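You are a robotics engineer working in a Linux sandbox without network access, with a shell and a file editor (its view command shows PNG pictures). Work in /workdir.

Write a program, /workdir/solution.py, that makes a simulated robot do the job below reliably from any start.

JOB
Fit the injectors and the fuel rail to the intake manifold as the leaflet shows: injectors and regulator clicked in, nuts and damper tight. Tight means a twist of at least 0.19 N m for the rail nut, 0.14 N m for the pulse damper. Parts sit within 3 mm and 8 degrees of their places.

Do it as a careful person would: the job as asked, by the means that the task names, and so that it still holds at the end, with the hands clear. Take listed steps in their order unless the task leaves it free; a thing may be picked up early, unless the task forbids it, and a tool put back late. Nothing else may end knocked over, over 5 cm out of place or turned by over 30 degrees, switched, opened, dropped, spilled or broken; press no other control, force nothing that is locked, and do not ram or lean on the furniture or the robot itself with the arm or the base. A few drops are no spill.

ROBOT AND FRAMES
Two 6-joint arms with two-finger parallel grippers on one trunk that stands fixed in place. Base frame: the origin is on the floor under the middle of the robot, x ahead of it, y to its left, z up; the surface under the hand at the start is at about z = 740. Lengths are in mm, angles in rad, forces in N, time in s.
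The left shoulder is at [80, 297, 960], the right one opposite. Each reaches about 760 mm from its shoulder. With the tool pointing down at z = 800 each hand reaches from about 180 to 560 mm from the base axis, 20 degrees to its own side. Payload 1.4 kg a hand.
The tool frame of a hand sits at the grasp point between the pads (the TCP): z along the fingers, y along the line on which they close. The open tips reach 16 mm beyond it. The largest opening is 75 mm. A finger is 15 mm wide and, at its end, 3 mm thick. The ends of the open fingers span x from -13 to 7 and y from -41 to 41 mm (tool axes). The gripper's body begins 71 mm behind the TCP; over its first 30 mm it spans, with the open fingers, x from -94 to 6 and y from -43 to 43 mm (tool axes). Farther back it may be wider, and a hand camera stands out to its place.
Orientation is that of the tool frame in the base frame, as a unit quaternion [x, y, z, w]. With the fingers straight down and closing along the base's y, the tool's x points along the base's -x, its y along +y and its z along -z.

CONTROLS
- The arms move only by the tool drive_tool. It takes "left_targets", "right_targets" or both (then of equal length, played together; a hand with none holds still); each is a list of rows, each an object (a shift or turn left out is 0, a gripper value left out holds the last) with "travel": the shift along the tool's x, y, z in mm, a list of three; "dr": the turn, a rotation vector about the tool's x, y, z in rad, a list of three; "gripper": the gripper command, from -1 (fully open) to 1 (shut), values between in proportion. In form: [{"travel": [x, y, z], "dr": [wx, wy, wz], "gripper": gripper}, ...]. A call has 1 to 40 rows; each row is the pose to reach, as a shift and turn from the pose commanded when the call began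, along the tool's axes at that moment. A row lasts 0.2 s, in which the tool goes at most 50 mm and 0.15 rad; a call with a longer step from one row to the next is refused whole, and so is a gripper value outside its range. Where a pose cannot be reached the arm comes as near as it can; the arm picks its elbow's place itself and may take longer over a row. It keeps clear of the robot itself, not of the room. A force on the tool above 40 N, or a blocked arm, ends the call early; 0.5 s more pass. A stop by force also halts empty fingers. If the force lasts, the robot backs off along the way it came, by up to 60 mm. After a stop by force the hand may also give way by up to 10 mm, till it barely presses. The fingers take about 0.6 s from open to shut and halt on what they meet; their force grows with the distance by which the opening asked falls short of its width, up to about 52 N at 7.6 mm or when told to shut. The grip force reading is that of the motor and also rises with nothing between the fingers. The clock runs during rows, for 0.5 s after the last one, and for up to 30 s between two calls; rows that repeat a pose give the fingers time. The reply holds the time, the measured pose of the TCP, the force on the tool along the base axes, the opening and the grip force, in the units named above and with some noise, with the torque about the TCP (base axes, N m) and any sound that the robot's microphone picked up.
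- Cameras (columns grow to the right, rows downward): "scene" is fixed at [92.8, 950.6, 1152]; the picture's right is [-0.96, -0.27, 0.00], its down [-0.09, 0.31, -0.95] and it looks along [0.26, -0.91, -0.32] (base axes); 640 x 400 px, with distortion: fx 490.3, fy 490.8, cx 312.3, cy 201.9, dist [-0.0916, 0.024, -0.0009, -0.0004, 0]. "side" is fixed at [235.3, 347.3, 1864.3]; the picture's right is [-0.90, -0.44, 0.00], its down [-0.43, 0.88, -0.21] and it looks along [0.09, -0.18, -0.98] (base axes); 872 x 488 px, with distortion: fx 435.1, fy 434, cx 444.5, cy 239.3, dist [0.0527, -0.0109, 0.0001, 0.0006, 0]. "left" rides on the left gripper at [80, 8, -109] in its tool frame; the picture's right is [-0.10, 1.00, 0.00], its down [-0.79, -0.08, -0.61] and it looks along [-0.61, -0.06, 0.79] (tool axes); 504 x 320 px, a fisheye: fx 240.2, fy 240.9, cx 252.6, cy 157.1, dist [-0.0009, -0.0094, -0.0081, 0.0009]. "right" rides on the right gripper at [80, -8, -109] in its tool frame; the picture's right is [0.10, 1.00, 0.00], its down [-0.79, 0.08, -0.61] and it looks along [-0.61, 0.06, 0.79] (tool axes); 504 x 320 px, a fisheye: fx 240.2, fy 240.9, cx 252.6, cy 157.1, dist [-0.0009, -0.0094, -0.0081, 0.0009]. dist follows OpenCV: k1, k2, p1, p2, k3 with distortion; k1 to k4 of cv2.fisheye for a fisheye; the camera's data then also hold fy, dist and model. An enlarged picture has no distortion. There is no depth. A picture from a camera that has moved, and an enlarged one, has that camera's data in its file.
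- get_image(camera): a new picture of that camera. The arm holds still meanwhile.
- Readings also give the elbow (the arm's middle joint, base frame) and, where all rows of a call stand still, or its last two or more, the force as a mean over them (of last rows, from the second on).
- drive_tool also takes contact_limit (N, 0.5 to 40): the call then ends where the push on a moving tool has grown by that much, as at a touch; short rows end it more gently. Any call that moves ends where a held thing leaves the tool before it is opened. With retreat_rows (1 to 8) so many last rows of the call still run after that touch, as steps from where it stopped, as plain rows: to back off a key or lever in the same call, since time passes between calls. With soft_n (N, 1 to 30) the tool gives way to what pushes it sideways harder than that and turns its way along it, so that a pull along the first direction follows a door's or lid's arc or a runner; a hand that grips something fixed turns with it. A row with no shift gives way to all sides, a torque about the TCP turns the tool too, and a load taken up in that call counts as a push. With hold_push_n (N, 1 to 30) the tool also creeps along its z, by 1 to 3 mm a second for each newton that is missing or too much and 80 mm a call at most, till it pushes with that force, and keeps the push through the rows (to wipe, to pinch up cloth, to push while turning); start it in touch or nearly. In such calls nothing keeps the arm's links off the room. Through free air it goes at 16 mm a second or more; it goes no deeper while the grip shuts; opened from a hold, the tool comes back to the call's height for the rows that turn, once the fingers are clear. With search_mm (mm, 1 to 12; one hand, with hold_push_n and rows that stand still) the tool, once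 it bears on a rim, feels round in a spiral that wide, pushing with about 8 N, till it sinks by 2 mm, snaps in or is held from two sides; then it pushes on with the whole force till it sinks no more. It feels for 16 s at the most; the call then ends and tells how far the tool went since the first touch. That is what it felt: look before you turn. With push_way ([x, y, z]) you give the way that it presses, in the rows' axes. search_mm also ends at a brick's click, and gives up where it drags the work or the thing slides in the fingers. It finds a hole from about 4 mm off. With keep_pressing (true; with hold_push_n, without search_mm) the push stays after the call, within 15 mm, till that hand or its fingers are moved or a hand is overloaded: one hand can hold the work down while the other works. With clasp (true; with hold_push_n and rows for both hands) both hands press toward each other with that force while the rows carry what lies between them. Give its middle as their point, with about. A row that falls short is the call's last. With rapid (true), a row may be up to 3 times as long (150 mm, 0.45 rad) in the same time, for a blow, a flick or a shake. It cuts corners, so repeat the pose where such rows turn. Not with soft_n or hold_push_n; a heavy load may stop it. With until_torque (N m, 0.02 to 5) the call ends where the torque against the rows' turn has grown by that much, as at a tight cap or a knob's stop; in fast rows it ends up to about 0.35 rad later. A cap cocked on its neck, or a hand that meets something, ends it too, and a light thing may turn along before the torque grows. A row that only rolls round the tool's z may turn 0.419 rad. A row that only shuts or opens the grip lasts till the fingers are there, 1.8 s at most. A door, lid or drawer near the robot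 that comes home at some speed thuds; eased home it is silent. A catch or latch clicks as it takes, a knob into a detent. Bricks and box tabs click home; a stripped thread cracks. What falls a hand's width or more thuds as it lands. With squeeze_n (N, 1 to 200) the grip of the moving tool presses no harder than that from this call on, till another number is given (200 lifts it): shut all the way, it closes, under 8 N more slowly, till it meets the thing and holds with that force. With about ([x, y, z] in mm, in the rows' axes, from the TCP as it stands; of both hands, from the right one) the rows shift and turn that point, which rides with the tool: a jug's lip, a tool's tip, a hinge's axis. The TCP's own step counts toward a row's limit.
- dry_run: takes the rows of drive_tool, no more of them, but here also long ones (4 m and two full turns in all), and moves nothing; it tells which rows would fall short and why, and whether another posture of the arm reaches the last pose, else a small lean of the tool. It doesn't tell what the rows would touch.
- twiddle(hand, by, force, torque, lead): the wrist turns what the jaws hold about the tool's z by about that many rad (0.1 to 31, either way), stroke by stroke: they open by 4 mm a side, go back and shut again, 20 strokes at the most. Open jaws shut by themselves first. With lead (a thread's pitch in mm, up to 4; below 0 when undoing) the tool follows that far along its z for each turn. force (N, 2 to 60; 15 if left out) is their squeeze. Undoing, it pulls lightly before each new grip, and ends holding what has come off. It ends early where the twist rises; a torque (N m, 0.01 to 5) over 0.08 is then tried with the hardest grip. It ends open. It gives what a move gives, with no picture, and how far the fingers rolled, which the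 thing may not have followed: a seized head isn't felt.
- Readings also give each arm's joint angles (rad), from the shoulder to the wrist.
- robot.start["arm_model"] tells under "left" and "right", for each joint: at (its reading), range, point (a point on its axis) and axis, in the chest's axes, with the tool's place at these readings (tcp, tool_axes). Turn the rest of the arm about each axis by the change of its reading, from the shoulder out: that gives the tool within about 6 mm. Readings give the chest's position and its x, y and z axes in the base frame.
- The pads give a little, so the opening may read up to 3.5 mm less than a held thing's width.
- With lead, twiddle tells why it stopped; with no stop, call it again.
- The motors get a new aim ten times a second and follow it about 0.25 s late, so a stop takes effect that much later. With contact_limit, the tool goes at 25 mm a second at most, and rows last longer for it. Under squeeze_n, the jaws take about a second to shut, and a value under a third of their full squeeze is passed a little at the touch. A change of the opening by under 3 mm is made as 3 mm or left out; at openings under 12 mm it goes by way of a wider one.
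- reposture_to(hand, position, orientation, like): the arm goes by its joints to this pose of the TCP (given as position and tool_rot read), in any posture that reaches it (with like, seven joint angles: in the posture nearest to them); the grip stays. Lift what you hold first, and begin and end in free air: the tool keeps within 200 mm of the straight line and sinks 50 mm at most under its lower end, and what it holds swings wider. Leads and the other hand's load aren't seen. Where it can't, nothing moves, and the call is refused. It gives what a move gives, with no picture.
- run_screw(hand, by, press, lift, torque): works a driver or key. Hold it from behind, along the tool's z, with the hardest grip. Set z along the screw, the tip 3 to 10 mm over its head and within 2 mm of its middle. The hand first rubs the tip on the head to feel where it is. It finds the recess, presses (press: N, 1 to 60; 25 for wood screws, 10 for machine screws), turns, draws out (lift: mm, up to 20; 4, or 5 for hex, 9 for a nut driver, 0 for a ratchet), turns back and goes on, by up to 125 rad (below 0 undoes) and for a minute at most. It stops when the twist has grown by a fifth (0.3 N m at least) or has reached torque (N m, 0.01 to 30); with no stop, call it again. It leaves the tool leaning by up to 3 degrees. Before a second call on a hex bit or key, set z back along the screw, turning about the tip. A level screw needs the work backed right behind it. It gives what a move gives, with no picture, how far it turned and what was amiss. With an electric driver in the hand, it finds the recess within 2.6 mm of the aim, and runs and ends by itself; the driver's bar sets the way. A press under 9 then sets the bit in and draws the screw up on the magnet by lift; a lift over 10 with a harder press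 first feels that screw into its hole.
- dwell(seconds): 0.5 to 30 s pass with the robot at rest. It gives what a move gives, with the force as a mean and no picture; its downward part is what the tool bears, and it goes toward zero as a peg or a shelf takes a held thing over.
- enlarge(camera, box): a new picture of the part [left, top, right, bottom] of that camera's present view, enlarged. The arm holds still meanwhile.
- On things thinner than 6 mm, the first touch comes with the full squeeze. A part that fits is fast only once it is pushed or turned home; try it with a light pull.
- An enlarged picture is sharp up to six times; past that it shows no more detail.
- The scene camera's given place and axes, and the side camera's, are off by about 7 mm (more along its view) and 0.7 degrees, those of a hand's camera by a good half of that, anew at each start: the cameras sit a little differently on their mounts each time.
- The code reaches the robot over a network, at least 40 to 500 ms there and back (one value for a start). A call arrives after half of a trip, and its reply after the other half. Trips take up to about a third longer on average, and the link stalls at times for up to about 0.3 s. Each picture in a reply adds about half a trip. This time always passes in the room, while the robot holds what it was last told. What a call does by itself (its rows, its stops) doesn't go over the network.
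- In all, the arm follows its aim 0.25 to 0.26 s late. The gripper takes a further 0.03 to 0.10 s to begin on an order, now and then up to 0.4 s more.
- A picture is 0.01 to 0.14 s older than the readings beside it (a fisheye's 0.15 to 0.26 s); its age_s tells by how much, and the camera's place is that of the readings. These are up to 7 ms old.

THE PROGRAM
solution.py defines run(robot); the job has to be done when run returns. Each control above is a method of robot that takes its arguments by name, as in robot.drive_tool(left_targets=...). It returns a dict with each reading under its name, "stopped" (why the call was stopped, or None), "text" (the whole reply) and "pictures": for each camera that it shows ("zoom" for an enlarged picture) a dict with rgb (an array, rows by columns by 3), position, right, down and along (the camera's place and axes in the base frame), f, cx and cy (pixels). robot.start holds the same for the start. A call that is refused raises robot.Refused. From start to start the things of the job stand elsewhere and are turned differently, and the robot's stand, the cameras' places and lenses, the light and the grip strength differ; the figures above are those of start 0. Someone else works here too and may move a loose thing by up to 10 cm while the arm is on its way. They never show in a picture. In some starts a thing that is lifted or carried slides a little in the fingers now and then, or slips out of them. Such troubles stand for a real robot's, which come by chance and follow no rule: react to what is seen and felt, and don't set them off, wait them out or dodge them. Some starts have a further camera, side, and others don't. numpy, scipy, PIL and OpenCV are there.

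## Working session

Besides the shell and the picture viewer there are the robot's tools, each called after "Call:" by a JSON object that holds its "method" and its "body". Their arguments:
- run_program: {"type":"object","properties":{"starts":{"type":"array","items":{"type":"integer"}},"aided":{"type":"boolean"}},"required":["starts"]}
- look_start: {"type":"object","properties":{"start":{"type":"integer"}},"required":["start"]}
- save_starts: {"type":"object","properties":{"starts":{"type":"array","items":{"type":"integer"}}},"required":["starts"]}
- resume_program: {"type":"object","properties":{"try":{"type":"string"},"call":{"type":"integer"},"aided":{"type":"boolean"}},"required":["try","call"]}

Start 0 reads:
time_s: 0.0
left_position: [303.5, 253.5, 1024.4]
left_tool_rot: [0.0, 1.0, -0.002, 0.002]
left_force: [-0.3, 0.8, -0.4]
left_moment: [-0.01, -0.02, 0.04]
left_finger_gap: 75.1
left_grip_force: 0.1
left_joint angles: [0.159, 0.082, 0.0, 1.562, 1.494, 1.569, 0.159]
left_elbow: [100.8, 293.1, 1223.0]
right_position: [400.5, -300.2, 884.2]
right_tool_rot: [-0.001, 1.0, -0.001, 0.003]
right_force: [0.0, 0.3, 0.9]
right_moment: [0.03, 0.03, 0.02]
right_finger_gap: 75.1
right_grip_force: 0.0
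right_joint angles: [0.0, 0.473, 0.0, 1.62, 1.042, 1.573, -0.002]
right_elbow: [200.0, -299.8, 1195.0]
chest position: [0.1, 0.1, 960.1]
chest axes: [[1.0, 0.0, 0.0], [0.0, 1.0, 0.0], [0.0, 0.0, 1.0]]
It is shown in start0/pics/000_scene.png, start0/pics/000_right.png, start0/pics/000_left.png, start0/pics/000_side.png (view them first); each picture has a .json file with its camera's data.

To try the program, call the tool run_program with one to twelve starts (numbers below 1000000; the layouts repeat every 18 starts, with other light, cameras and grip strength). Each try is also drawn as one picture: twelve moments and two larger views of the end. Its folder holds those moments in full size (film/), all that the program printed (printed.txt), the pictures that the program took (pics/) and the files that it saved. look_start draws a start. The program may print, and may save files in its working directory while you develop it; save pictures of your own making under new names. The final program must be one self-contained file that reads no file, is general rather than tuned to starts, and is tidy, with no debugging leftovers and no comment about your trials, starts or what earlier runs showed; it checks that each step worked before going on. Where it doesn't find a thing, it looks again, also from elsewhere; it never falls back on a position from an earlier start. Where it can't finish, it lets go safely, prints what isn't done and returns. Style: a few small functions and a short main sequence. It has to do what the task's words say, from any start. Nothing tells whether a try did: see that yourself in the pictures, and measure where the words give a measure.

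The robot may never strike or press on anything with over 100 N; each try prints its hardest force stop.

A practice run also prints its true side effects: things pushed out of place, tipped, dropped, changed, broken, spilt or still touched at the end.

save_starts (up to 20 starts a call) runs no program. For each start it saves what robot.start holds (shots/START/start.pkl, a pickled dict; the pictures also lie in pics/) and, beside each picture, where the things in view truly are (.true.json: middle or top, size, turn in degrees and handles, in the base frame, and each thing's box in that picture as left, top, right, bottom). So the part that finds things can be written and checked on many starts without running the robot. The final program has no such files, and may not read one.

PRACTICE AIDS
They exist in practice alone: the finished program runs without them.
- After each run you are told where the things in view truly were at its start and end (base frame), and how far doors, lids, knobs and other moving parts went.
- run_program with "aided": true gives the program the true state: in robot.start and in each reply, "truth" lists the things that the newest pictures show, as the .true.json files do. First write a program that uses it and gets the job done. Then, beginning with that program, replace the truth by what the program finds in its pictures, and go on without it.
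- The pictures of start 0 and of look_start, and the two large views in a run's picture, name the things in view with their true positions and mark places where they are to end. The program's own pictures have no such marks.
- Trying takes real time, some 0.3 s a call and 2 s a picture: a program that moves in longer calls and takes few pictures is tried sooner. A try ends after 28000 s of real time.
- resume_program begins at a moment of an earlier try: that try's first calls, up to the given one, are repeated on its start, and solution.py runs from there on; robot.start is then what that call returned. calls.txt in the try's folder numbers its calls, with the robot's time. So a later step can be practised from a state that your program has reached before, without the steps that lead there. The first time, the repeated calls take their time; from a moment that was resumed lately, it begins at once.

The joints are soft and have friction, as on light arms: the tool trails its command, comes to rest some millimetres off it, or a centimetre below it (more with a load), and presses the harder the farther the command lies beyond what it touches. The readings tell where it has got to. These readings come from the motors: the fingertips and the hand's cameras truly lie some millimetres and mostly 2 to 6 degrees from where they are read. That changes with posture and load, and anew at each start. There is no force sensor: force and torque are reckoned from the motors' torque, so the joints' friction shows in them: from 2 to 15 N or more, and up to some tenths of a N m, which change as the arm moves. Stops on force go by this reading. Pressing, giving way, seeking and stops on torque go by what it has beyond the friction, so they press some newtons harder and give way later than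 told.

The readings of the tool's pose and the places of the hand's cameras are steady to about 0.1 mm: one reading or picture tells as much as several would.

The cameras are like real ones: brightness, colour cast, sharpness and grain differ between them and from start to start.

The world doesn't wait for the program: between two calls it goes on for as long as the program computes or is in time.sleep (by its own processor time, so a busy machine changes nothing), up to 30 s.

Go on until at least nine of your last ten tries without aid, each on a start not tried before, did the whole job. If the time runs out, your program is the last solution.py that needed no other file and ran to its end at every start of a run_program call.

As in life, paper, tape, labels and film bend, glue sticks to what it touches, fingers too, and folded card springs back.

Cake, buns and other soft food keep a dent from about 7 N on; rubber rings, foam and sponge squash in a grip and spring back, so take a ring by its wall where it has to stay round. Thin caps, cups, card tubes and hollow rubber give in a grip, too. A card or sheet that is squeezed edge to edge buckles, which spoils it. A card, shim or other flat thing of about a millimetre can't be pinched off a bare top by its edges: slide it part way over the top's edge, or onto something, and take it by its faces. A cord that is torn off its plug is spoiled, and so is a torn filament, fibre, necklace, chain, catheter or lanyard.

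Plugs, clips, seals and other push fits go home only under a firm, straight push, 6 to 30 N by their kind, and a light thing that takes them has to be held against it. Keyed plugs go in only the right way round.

```bash
cd /workdir; ls -laR . | head -50; cat start0/pics/*.json; nproc; free -g; python3 -V
```

```text
.:
total 16
drwxr-xr-x  4 agent agent 4096 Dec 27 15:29 .
drwxr-xr-x 22 root  root  4096 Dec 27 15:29 ..
drwxr-xr-x  2 agent agent 4096 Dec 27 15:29 pics
drwxr-xr-x  3 agent agent 4096 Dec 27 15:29 start0

./pics:
total 8
drwxr-xr-x 2 agent agent 4096 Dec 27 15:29 .
drwxr-xr-x 4 agent agent 4096 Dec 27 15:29 ..

./start0:
total 12
drwxr-xr-x 3 agent agent 4096 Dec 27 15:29 .
drwxr-xr-x 4 agent agent 4096 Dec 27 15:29 ..
drwxr-xr-x 2 agent agent 4096 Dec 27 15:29 pics

./start0/pics:
total 1404
drwxr-xr-x 2 agent agent   4096 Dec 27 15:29 .
drwxr-xr-x 3 agent agent   4096 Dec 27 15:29 ..
-rw-r--r-- 1 agent agent    274 Jan  1  1970 000_left.json
-rw-r--r-- 1 agent agent 277918 Jan  1  1970 000_left.png
-rw-r--r-- 1 agent agent    275 Jan  1  1970 000_right.json
-rw-r--r-- 1 agent agent 228941 Jan  1  1970 000_right.png
-rw-r--r-- 1 agent agent    271 Jan  1  1970 000_scene.json
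-rw-r--r-- 1 agent agent 370804 Jan  1  1970 000_scene.png
-rw-r--r-- 1 agent agent    273 Jan  1  1970 000_side.json
-rw-r--r-- 1 agent agent 529690 Jan  1  1970 000_side.png
{"position": [222.5, 262.2, 1134.2], "right": [0.0993, 0.9951, -0.003], "down": [0.785, -0.0764, 0.6147], "along": [0.6115, -0.0634, -0.7887], "f": 240.2, "cx": 252.6, "cy": 157.1, "fy": 240.9, "dist": [-0.0009, -0.0094, -0.0081, 0.0009], "model": "fisheye", "age_s": 0.174}{"position": [320.1, -309.0, 993.9], "right": [-0.0983, 0.9951, -0.0024], "down": [0.7831, 0.0788, 0.6168], "along": [0.6141, 0.0588, -0.7871], "f": 240.2, "cx": 252.6, "cy": 157.1, "fy": 240.9, "dist": [-0.0009, -0.0094, -0.0081, 0.0009], "model": "fisheye", "age_s": 0.227}{"position": [92.8, 950.6, 1152.0], "right": [-0.963, -0.2695, 0.0], "down": [-0.0874, 0.3122, -0.946], "along": [0.255, -0.911, -0.3242], "f": 490.3, "cx": 312.3, "cy": 201.9, "fy": 490.8, "dist": [-0.0916, 0.024, -0.0009, -0.0004, 0], "model": "radial", "age_s": 0.093}{"position": [235.3, 347.3, 1864.3], "right": [-0.8975, -0.4409, 0.0], "down": [-0.4315, 0.8783, -0.206], "along": [0.0908, -0.1849, -0.9786], "f": 435.1, "cx": 444.5, "cy": 239.3, "fy": 434.0, "dist": [0.0527, -0.0109, 0.0001, 0.0006, 0], "model": "radial", "age_s": 0.09}2
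               total        used        free      shared  buff/cache   available
Mem:               3           0           3           0           0           3
Swap:              0           0           0
Python 3.13.15
```

View /workdir/start0/pics/000_scene.png

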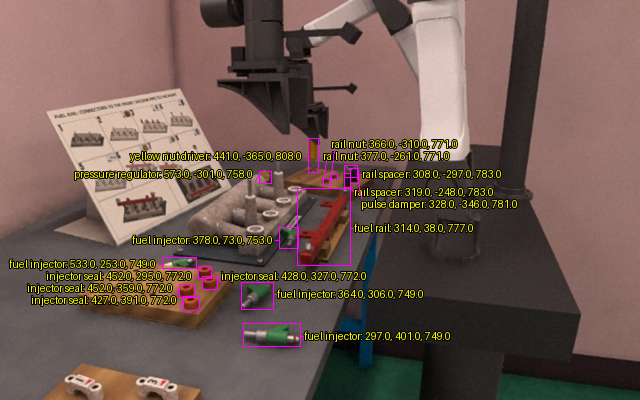

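View /workdir/start0/pics/000_right.png

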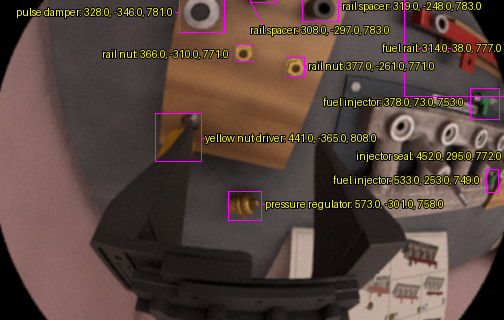

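View /workdir/start0/pics/000_left.png

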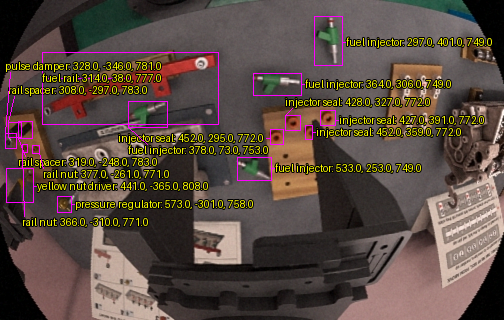

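View /workdir/start0/pics/000_side.png

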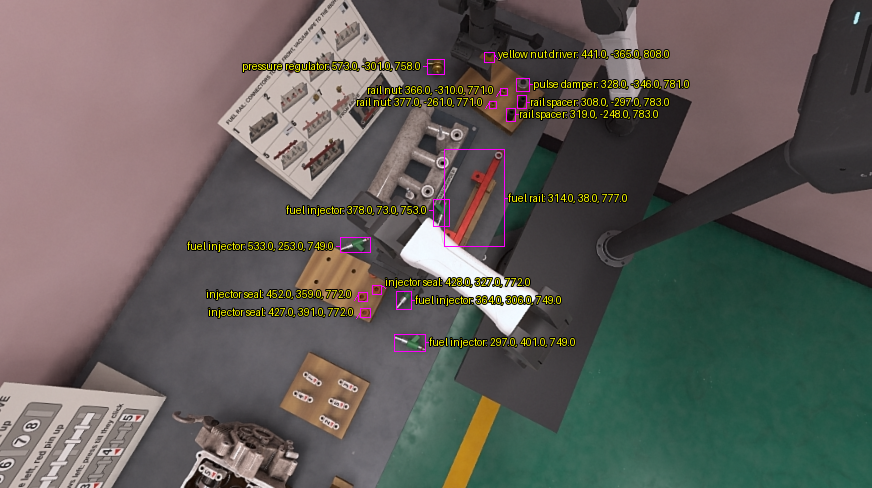

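Call:
{"method": "save_starts", "body": {"starts": [0,1,2,3,4,5,6,7,8,9,10,11,12,13,14,15,16,17]}}

```text
shots/0: start.pkl, pics/000_scene.true.json, pics/000_right.true.json, pics/000_left.true.json, pics/000_side.true.json
shots/1: start.pkl, pics/000_scene.true.json, pics/000_right.true.json, pics/000_left.true.json, pics/000_side.true.json
shots/2: start.pkl, pics/000_scene.true.json, pics/000_right.true.json, pics/000_left.true.json, pics/000_side.true.json
shots/3: start.pkl, pics/000_scene.true.json, pics/000_right.true.json, pics/000_left.true.json, pics/000_side.true.json
shots/4: start.pkl, pics/000_scene.true.json, pics/000_right.true.json, pics/000_left.true.json, pics/000_side.true.json
shots/5: start.pkl, pics/000_scene.true.json, pics/000_right.true.json, pics/000_left.true.json, pics/000_side.true.json
shots/6: start.pkl, pics/000_scene.true.json, pics/000_right.true.json, pics/000_left.true.json, pics/000_side.true.json
shots/7: start.pkl, pics/000_scene.true.json, pics/000_right.true.json, pics/000_left.true.json, pics/000_side.true.json
shots/8: start.pkl, pics/000_scene.true.json, pics/000_right.true.json, pics/000_left.true.json, pics/000_side.true.json
shots/9: start.pkl, pics/000_scene.true.json, pics/000_right.true.json, pics/000_left.true.json, pics/000_side.true.json
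shots/10: start.pkl, pics/000_scene.true.json, pics/000_right.true.json, pics/000_left.true.json, pics/000_side.true.json
shots/11: start.pkl, pics/000_scene.true.json, pics/000_right.true.json, pics/000_left.true.json, pics/000_side.true.json
shots/12: start.pkl, pics/000_scene.true.json, pics/000_right.true.json, pics/000_left.true.json, pics/000_side.true.json
shots/13: start.pkl, pics/000_scene.true.json, pics/000_right.true.json, pics/000_left.true.json, pics/000_side.true.json
shots/14: start.pkl, pics/000_scene.true.json, pics/000_right.true.json, pics/000_left.true.json, pics/000_side.true.json
shots/15: start.pkl, pics/000_scene.true.json, pics/000_right.true.json, pics/000_left.true.json, pics/000_side.true.json
shots/16: start.pkl, pics/000_scene.true.json, pics/000_right.true.json, pics/000_left.true.json, pics/000_side.true.json
shots/17: start.pkl, pics/000_scene.true.json, pics/000_right.true.json, pics/000_left.true.json, pics/000_side.true.json
```

```bash
cd /workdir; cat > solution.py <<'E'
def run(robot):
    print({k:v for k,v in robot.start.items() if k!='pictures'})
    print([m for m in dir(robot) if not m.startswith('_')])
    r=robot.enlarge(camera='scene',box=[40,80,240,250])
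    print(r['text'])
    r=robot.enlarge(camera='side',box=[210,0,410,200])
    r=robot.enlarge(camera='side',box=[350,90,520,260])
    r=robot.enlarge(camera='scene',box=[170,140,370,290])
E
```

```text
(no output)
```

Call:
{"method": "run_program", "body": {"starts": [0], "aided": true}}

```text
start 0: the program ran to its end; ended at 2 s after 4 calls; force stops 0; side effects: none; picture: runs/002_start0/film.png
truly, at the start (base frame, mm): injector seal middle [427.0, 391.0, 772.0], turned -90.0 degrees; injector seal middle [452.0, 359.0, 772.0], turned -90.0 degrees; injector seal middle [428.0, 327.0, 772.0], turned -90.0 degrees; injector seal middle [452.0, 295.0, 772.0], turned -90.0 degrees; rail spacer middle [319.0, -248.0, 783.0], turned -103.0 degrees; rail spacer middle [308.0, -297.0, 783.0], turned -103.0 degrees; fuel rail middle [314.0, 38.0, 777.0], turned -90.0 degrees; fuel injector middle [364.0, 306.0, 749.0], turned -13.0 degrees; fuel injector middle [533.0, 253.0, 749.0], turned -42.0 degrees; fuel injector middle [297.0, 401.0, 749.0], turned -86.0 degrees; fuel injector middle [378.0, 73.0, 753.0], turned -173.0 degrees; rail nut middle [377.0, -261.0, 771.0], turned -103.0 degrees; rail nut middle [366.0, -310.0, 771.0], turned -103.0 degrees; pressure regulator middle [573.0, -301.0, 758.0], turned 25.0 degrees; pulse damper middle [328.0, -346.0, 781.0], turned -103.0 degrees; yellow nut driver middle [441.0, -365.0, 808.0], turned -103.0 degrees
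truly, at the end (base frame, mm): injector seal middle [427.0, 391.0, 772.0], turned -90.0 degrees; injector seal middle [452.0, 359.0, 772.0], turned -90.0 degrees; injector seal middle [428.0, 327.0, 772.0], turned -90.0 degrees; injector seal middle [452.0, 295.0, 772.0], turned -90.0 degrees; rail spacer middle [319.0, -248.0, 783.0], turned -103.0 degrees; rail spacer middle [308.0, -297.0, 783.0], turned -103.0 degrees; fuel rail middle [314.0, 38.0, 777.0], turned -90.0 degrees; fuel injector middle [364.0, 306.0, 749.0], turned -13.0 degrees; fuel injector middle [533.0, 253.0, 749.0], turned -42.0 degrees; fuel injector middle [297.0, 401.0, 749.0], turned -86.0 degrees; fuel injector middle [378.0, 73.0, 753.0], turned -173.0 degrees; rail nut middle [377.0, -261.0, 771.0], turned -103.0 degrees; rail nut middle [366.0, -310.0, 771.0], turned -103.0 degrees; pressure regulator middle [573.0, -301.0, 758.0], turned 25.0 degrees; pulse damper middle [328.0, -346.0, 781.0], turned -103.0 degrees; yellow nut driver middle [441.0, -365.0, 808.0], turned -103.0 degrees
size': [20.0, 37.0, 80.0], 'yaw': -86.0, 'tilt': 90, 'foot_top_z': [738.0, 761.0]}, {'name': 'fuel injector', 'centre': [378.0, 73.0, 753.0], 'size': [20.0, 37.0, 80.0], 'yaw': -173.0, 'tilt': 90, 'foot_top_z': [737.0, 768.0]}, {'name': 'rail nut', 'centre': [377.0, -261.0, 771.0], 'size': [17.0, 17.0, 10.0], 'yaw': -103.0, 'tilt': 0, 'foot_top_z': [766.0, 776.0]}, {'name': 'rail nut', 'centre': [366.0, -310.0, 771.0], 'size': [17.0, 17.0, 10.0], 'yaw': -103.0, 'tilt': 0, 'foot_top_z': [766.0, 776.0]}, {'name': 'pressure regulator', 'centre': [573.0, -301.0, 758.0], 'size': [50.0, 35.0, 43.0], 'yaw': 25.0, 'tilt': 104, 'foot_top_z': [735.0, 780.0]}, {'name': 'pulse damper', 'centre': [328.0, -346.0,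 781.0], 'size': [32.0, 31.0, 30.0], 'yaw': -103.0, 'tilt': 0, 'foot_top_z': [766.0, 796.0]}, {'name': 'yellow nut driver', 'centre': [441.0, -365.0, 808.0], 'size': [28.0, 28.0, 128.0], 'yaw': -103.0, 'tilt': 0, 'foot_top_z': [744.0, 872.0]}], 'arm_model': {'left': {'at': [0.159, 0.08168, 0.0, 1.56207, 1.49313, 1.56835, 0.15813], 'range': [[-2.58309, 3.01942], [-1.53589, 2.05949], [0.0, 0.0], [0.03491, 3.05433], [-1.53589, 1.53589], [0.03491, 3.10669], [-2.05949, 2.05949]], 'point': [[60.0, 300.0, -40.9], [79.7, 296.8, 0.0], [79.7, 296.8, 0.0], [101.0, 293.4, 263.1], [346.6, 254.0, 305.1], [385.9, 247.8, 231.3], [347.1, 253.9, 195.8]], 'axis': [[0.0, 0.0, -1.0], [0.1583, 0.9874, 0.0], [0.0, 0.0, 0.0], [0.1583, 0.9874, 0.0], [0.1583, 0.9874, 0.0], [0.9874, -0.1583, 0.0046], [-0.0042, 0.0031, 1.0]], 'slides': [False, False, False, False, False, False, False], 'tcp': [303.6, 253.5, 64.6], 'tool_axes': [[-1.0, 0.0008, -0.0042], [0.0008, 1.0, -0.0031], [0.0042, -0.0031, -1.0]]}, 'right': {'at': [-0.00017, 0.47368, 0.0, 1.61914, 1.04161, 1.57254, -0.00209], 'range': [[-2.58309, 3.01942], [-1.53589, 2.05949], [0.0, 0.0], [0.03491, 3.05433], [-1.53589, 1.53589], [0.03491, 3.10669], [-2.05949, 2.05949]], 'point': [[60.0, -300.0, -40.9], [80.0, -300.0, 0.0], [80.0, -300.0, 0.0], [200.4, -300.0, 234.9], [442.7, -300.0, 164.8], [482.8, -300.1, 91.1], [443.5, -300.1, 55.5]], 'axis': [[0.0, 0.0, 1.0], [0.0002, 1.0, 0.0], [0.0, 0.0, 0.0], [0.0002, 1.0, 0.0], [0.0002, 1.0, 0.0], [-1.0, 0.0002, -0.0072], [0.0072, -0.0017, -1.0]], 'slides': [False, False, False, False, False, False, False], 'tcp': [400.4, -300.4, -75.8], 'tool_axes': [[-1.0, -0.0019, -0.0072], [-0.0019, 1.0, -0.0018], [0.0072, -0.0017, -1.0]]}}}
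['Refused', 'start']
2.27 times; it has an f, cx and cy of its own
```

```bash
cd /workdir; ls -R runs shots/0; cat runs/002_start0/printed.txt | head -c 5000; echo; cat shots/0/pics/000_side.true.json; cat runs/002_start0/calls.txt
```

```text
runs:
002_start0

runs/002_start0:
calls.txt
film
film.png
pics
printed.txt
solution.py

runs/002_start0/film:
00_0s.png
01_0s.png
02_0s.png
03_0s.png
04_0s.png
05_0s.png
06_2s.png
07_2s.png
08_2s.png
09_2s.png
10_2s.png
11_2s.png

runs/002_start0/pics:
000_left.json
000_left.png
000_right.json
000_right.png
000_scene.json
000_scene.png
000_side.json
000_side.png
001_zoom.json
001_zoom.png
002_zoom.json
002_zoom.png
003_zoom.json
003_zoom.png
004_zoom.json
004_zoom.png

shots/0:
pics
start.pkl

shots/0/pics:
000_left.json
000_left.png
000_left.true.json
000_right.json
000_right.png
000_right.true.json
000_scene.json
000_scene.png
000_scene.true.json
000_side.json
000_side.png
000_side.true.json
{'stopped': None, 'text': 'time_s: 0.0\nleft_position: [303.5, 253.5, 1024.4]\nleft_tool_rot: [0.0, 1.0, -0.002, 0.002]\nleft_force: [-0.3, 0.8, -0.4]\nleft_moment: [-0.01, -0.02, 0.04]\nleft_finger_gap: 75.1\nleft_grip_force: 0.1\nleft_joint angles: [0.159, 0.082, 0.0, 1.562, 1.494, 1.569, 0.159]\nleft_elbow: [100.8, 293.1, 1223.0]\nright_position: [400.5, -300.2, 884.2]\nright_tool_rot: [-0.001, 1.0, -0.001, 0.003]\nright_force: [0.0, 0.3, 0.9]\nright_moment: [0.03, 0.03, 0.02]\nright_finger_gap: 75.1\nright_grip_force: 0.0\nright_joint angles: [0.0, 0.473, 0.0, 1.62, 1.042, 1.573, -0.002]\nright_elbow: [200.0, -299.8, 1195.0]\nchest position: [0.1, 0.1, 960.1]\nchest axes: [[1.0, 0.0, 0.0], [0.0, 1.0, 0.0], [0.0, 0.0, 1.0]]', 'time_s': 0.0, 'left_position': [303.5, 253.5, 1024.4], 'left_tool_rot': [0.0, 1.0, -0.002, 0.002], 'left_force':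 [-0.3, 0.8, -0.4], 'left_moment': [-0.01, -0.02, 0.04], 'left_finger_gap': 75.1, 'left_grip_force': 0.1, 'left_joint angles': [0.159, 0.082, 0.0, 1.562, 1.494, 1.569, 0.159], 'left_elbow': [100.8, 293.1, 1223.0], 'right_position': [400.5, -300.2, 884.2], 'right_tool_rot': [-0.001, 1.0, -0.001, 0.003], 'right_force': [0.0, 0.3, 0.9], 'right_moment': [0.03, 0.03, 0.02], 'right_finger_gap': 75.1, 'right_grip_force': 0.0, 'right_joint angles': [0.0, 0.473, 0.0, 1.62, 1.042, 1.573, -0.002], 'right_elbow': [200.0, -299.8, 1195.0], 'chest position': [0.1, 0.1, 960.1], 'chest axes': [[1.0, 0.0, 0.0], [0.0, 1.0, 0.0], [0.0, 0.0, 1.0]], 'truth': [{'name': 'injector seal', 'centre': [427.0, 391.0, 772.0], 'size': [22.0, 22.0, 13.0], 'yaw': -90.0, 'tilt': 0, 'foot_top_z': [766.0, 779.0]}, {'name': 'injector seal', 'centre': [452.0, 359.0, 772.0], 'size': [22.0, 22.0, 13.0], 'yaw': -90.0, 'tilt': 0, 'foot_top_z': [766.0, 779.0]}, {'name': 'injector seal', 'centre': [428.0, 327.0, 772.0], 'size': [22.0, 22.0, 13.0], 'yaw': -90.0, 'tilt': 0, 'foot_top_z': [766.0, 779.0]}, {'name': 'injector seal', 'centre': [452.0, 295.0, 772.0], 'size': [22.0, 22.0, 13.0], 'yaw': -90.0, 'tilt': 0, 'foot_top_z': [766.0, 779.0]}, {'name': 'rail spacer', 'centre': [319.0, -248.0, 783.0], 'size': [19.0, 19.0, 34.0], 'yaw': -103.0, 'tilt': 0, 'foot_top_z': [766.0, 800.0]}, {'name': 'rail spacer', 'centre': [308.0, -297.0, 783.0], 'size': [19.0, 19.0, 34.0], 'yaw': -103.0, 'tilt': 0, 'foot_top_z': [766.0, 800.0]}, {'name': 'fuel rail', 'centre': [314.0, 38.0, 777.0], 'size': [360.0, 49.0, 47.0], 'yaw': -90.0, 'tilt': 0, 'foot_top_z': [754.0, 801.0]}, {'name': 'fuel injector', 'centre': [364.0, 306.0, 749.0], 'size': [20.0, 37.0, 80.0], 'yaw': -13.0, 'tilt': 90, 'foot_top_z': [738.0, 761.0]}, {'name': 'fuel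 injector', 'centre': [533.0, 253.0, 749.0], 'size': [20.0, 37.0, 80.0], 'yaw': -42.0, 'tilt': 90, 'foot_top_z': [738.0, 761.0]}, {'name': 'fuel injector', 'centre': [297.0, 401.0, 749.0], 'size': [20.0, 37.0, 80.0], 'yaw': -86.0, 'tilt': 90, 'foot_top_z': [738.0, 761.0]}, {'name': 'fuel injector', 'centre': [378.0, 73.0, 753.0], 'size': [20.0, 37.0, 80.0], 'yaw': -173.0, 'tilt': 90, 'foot_top_z': [737.0, 768.0]}, {'name': 'rail nut', 'centre': [377.0, -261.0, 771.0], 'size': [17.0, 17.0, 10.0], 'yaw': -103.0, 'tilt': 0, 'foot_top_z': [766.0, 776.0]}, {'name': 'rail nut', 'centre': [366.0, -310.0, 771.0], 'size': [17.0, 17.0, 10.0], 'yaw': -103.0, 'tilt': 0, 'foot_top_z': [766.0, 776.0]}, {'name': 'pressure regulator', 'centre': [573.0, -301.0, 758.0], 'size': [50.0, 35.0, 43.0], 'yaw': 25.0, 'tilt': 104, 'foot_top_z': [735.0, 780.0]}, {'name': 'pulse damper', 'centre': [328.0, -346.0, 781.0], 'size': [32.0, 31.0, 30.0], 'yaw': -103.0, 'tilt': 0, 'foot_top_z': [766.0, 796.0]}, {'name': 'yellow nut driver', 'centre': [441.0, -365.0, 808.0], 'size': [28.0, 28.0, 128.0], 'yaw': -103.0, 'tilt': 0, 'foot_top_z': [744.0, 872.0]}], 'arm_model': {'left': {'at': [0.159, 0.08168, 0.0, 1.56207, 1.49313, 1.56835, 0.15813], 'range': [[-2.58309, 3.01942], [-1.53589, 2.05949], [0.0, 0.0], [0.03491, 3.05433], [-1.53589, 1.53589], [0.03491, 3.10669], [-2.05949, 2.05949]], 'point': [[60.0, 300.0, -40.9], [79.7, 296.8, 0.0], [79.7, 296.8, 0.0], [101.0, 293.4, 263.1], [346.6, 254.0, 305.1], [385.9, 247.8, 231.3], [347.1, 253.9, 195.8]], 'axis': [[0.0, 0.0, -1.0], [0.1583, 0.9874, 0.0], [0.0, 0.0, 0.0], [0.1583, 0.9874, 0.0], [0.1583, 0.9874, 0.0], [0.9874, -0.1583, 0.0046], [-0.0042, 0.0031, 1.0]], 'slides': [False, False, False, False, False, False, False], 'tcp': [303.6, 253.5, 64.6], 'tool_axes':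 [[-1.0, 0.0008, -0.0042], [0.0008, 1.0, -0.0031], [0.0042, -0.0031, -1.0]]}, 'right': {'at': [-0.00017, 0.47368, 0.0, 1.61914, 1.04161, 1.57254, -0.00209], 'range': [[-2.58309, 3.01942], [-1.53589, 2.05949], [0.0, 0.0], [0.03491, 3.05433], [-1.53589, 1.53589], [0.03491, 3.10669], [-2.05949, 2.05949]], 'point': [[60.0, -300.0, -40.9], [80.0, -300.0, 0.0], [80.0, -300.0, 0.0], [200.4, -300.0, 234.9], [442.7, -300.0, 164.8], [482.8, -300.1, 91.1], [443.5, -300.1, 55.5]], 'axis': [[0.0, 0.0, 1.0], [0.0002, 1.0, 0.0], [0.0, 0.0, 0.0], 
{"time_s": 0.0, "things": [{"name": "injector seal", "centre": [427.0, 391.0, 772.0], "size": [22.0, 22.0, 13.0], "yaw": -90.0, "tilt": 0, "foot_top_z": [766.0, 779.0], "box": [360, 308, 370, 317]}, {"name": "injector seal", "centre": [452.0, 359.0, 772.0], "size": [22.0, 22.0, 13.0], "yaw": -90.0, "tilt": 0, "foot_top_z": [766.0, 779.0], "box": [358, 292, 367, 301]}, {"name": "injector seal", "centre": [428.0, 327.0, 772.0], "size": [22.0, 22.0, 13.0], "yaw": -90.0, "tilt": 0, "foot_top_z": [766.0, 779.0], "box": [372, 285, 381, 294]}, {"name": "injector seal", "centre": [452.0, 295.0, 772.0], "size": [22.0, 22.0, 13.0], "yaw": -90.0, "tilt": 0, "foot_top_z": [766.0, 779.0]}, {"name": "rail spacer", "centre": [319.0, -248.0, 783.0], "size": [19.0, 19.0, 34.0], "yaw": -103.0, "tilt": 0, "foot_top_z": [766.0, 800.0], "box": [506, 108, 515, 121]}, {"name": "rail spacer", "centre": [308.0, -297.0, 783.0], "size": [19.0, 19.0, 34.0], "yaw": -103.0, "tilt": 0, "foot_top_z": [766.0, 800.0], "box": [517, 95, 526, 108]}, {"name": "fuel rail", "centre": [314.0, 38.0, 777.0], "size": [360.0, 49.0, 47.0], "yaw": -90.0, "tilt": 0, "foot_top_z": [754.0, 801.0], "box": [444, 149, 504, 246]}, {"name": "fuel injector", "centre": [364.0, 306.0, 749.0], "size":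 [20.0, 37.0, 80.0], "yaw": -13.0, "tilt": 90, "foot_top_z": [738.0, 761.0], "box": [396, 291, 411, 309]}, {"name": "fuel injector", "centre": [533.0, 253.0, 749.0], "size": [20.0, 37.0, 80.0], "yaw": -42.0, "tilt": 90, "foot_top_z": [738.0, 761.0], "box": [340, 237, 370, 252]}, {"name": "fuel injector", "centre": [297.0, 401.0, 749.0], "size": [20.0, 37.0, 80.0], "yaw": -86.0, "tilt": 90, "foot_top_z": [738.0, 761.0], "box": [394, 334, 425, 351]}, {"name": "fuel injector", "centre": [378.0, 73.0, 753.0], "size": [20.0, 37.0, 80.0], "yaw": -173.0, "tilt": 90, "foot_top_z": [737.0, 768.0], "box": [433, 199, 449, 226]}, {"name": "rail nut", "centre": [377.0, -261.0, 771.0], "size": [17.0, 17.0, 10.0], "yaw": -103.0, "tilt": 0, "foot_top_z": [766.0, 776.0], "box": [489, 101, 496, 108]}, {"name": "rail nut", "centre": [366.0, -310.0, 771.0], "size": [17.0, 17.0, 10.0], "yaw": -103.0, "tilt": 0, "foot_top_z": [766.0, 776.0], "box": [500, 88, 507, 95]}, {"name": "pressure regulator", "centre": [573.0, -301.0, 758.0], "size": [50.0, 35.0, 43.0], "yaw": 25.0, "tilt": 104, "foot_top_z": [735.0, 780.0], "box": [427, 59, 444, 74]}, {"name": "pulse damper", "centre": [328.0, -346.0, 781.0], "size": [32.0, 31.0, 30.0], "yaw": -103.0, "tilt": 0, "foot_top_z": [766.0, 796.0], "box": [516, 78, 529, 91]}, {"name": "yellow nut driver", "centre": [441.0, -365.0, 808.0], "size": [28.0, 28.0, 128.0], "yaw": -103.0, "tilt": 0, "foot_top_z": [744.0, 872.0], "box": [484, 52, 494, 62]}]}1 0.2 s enlarge
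2 0.6 s enlarge
3 1.0 s enlarge
4 1.4 s enlarge
```

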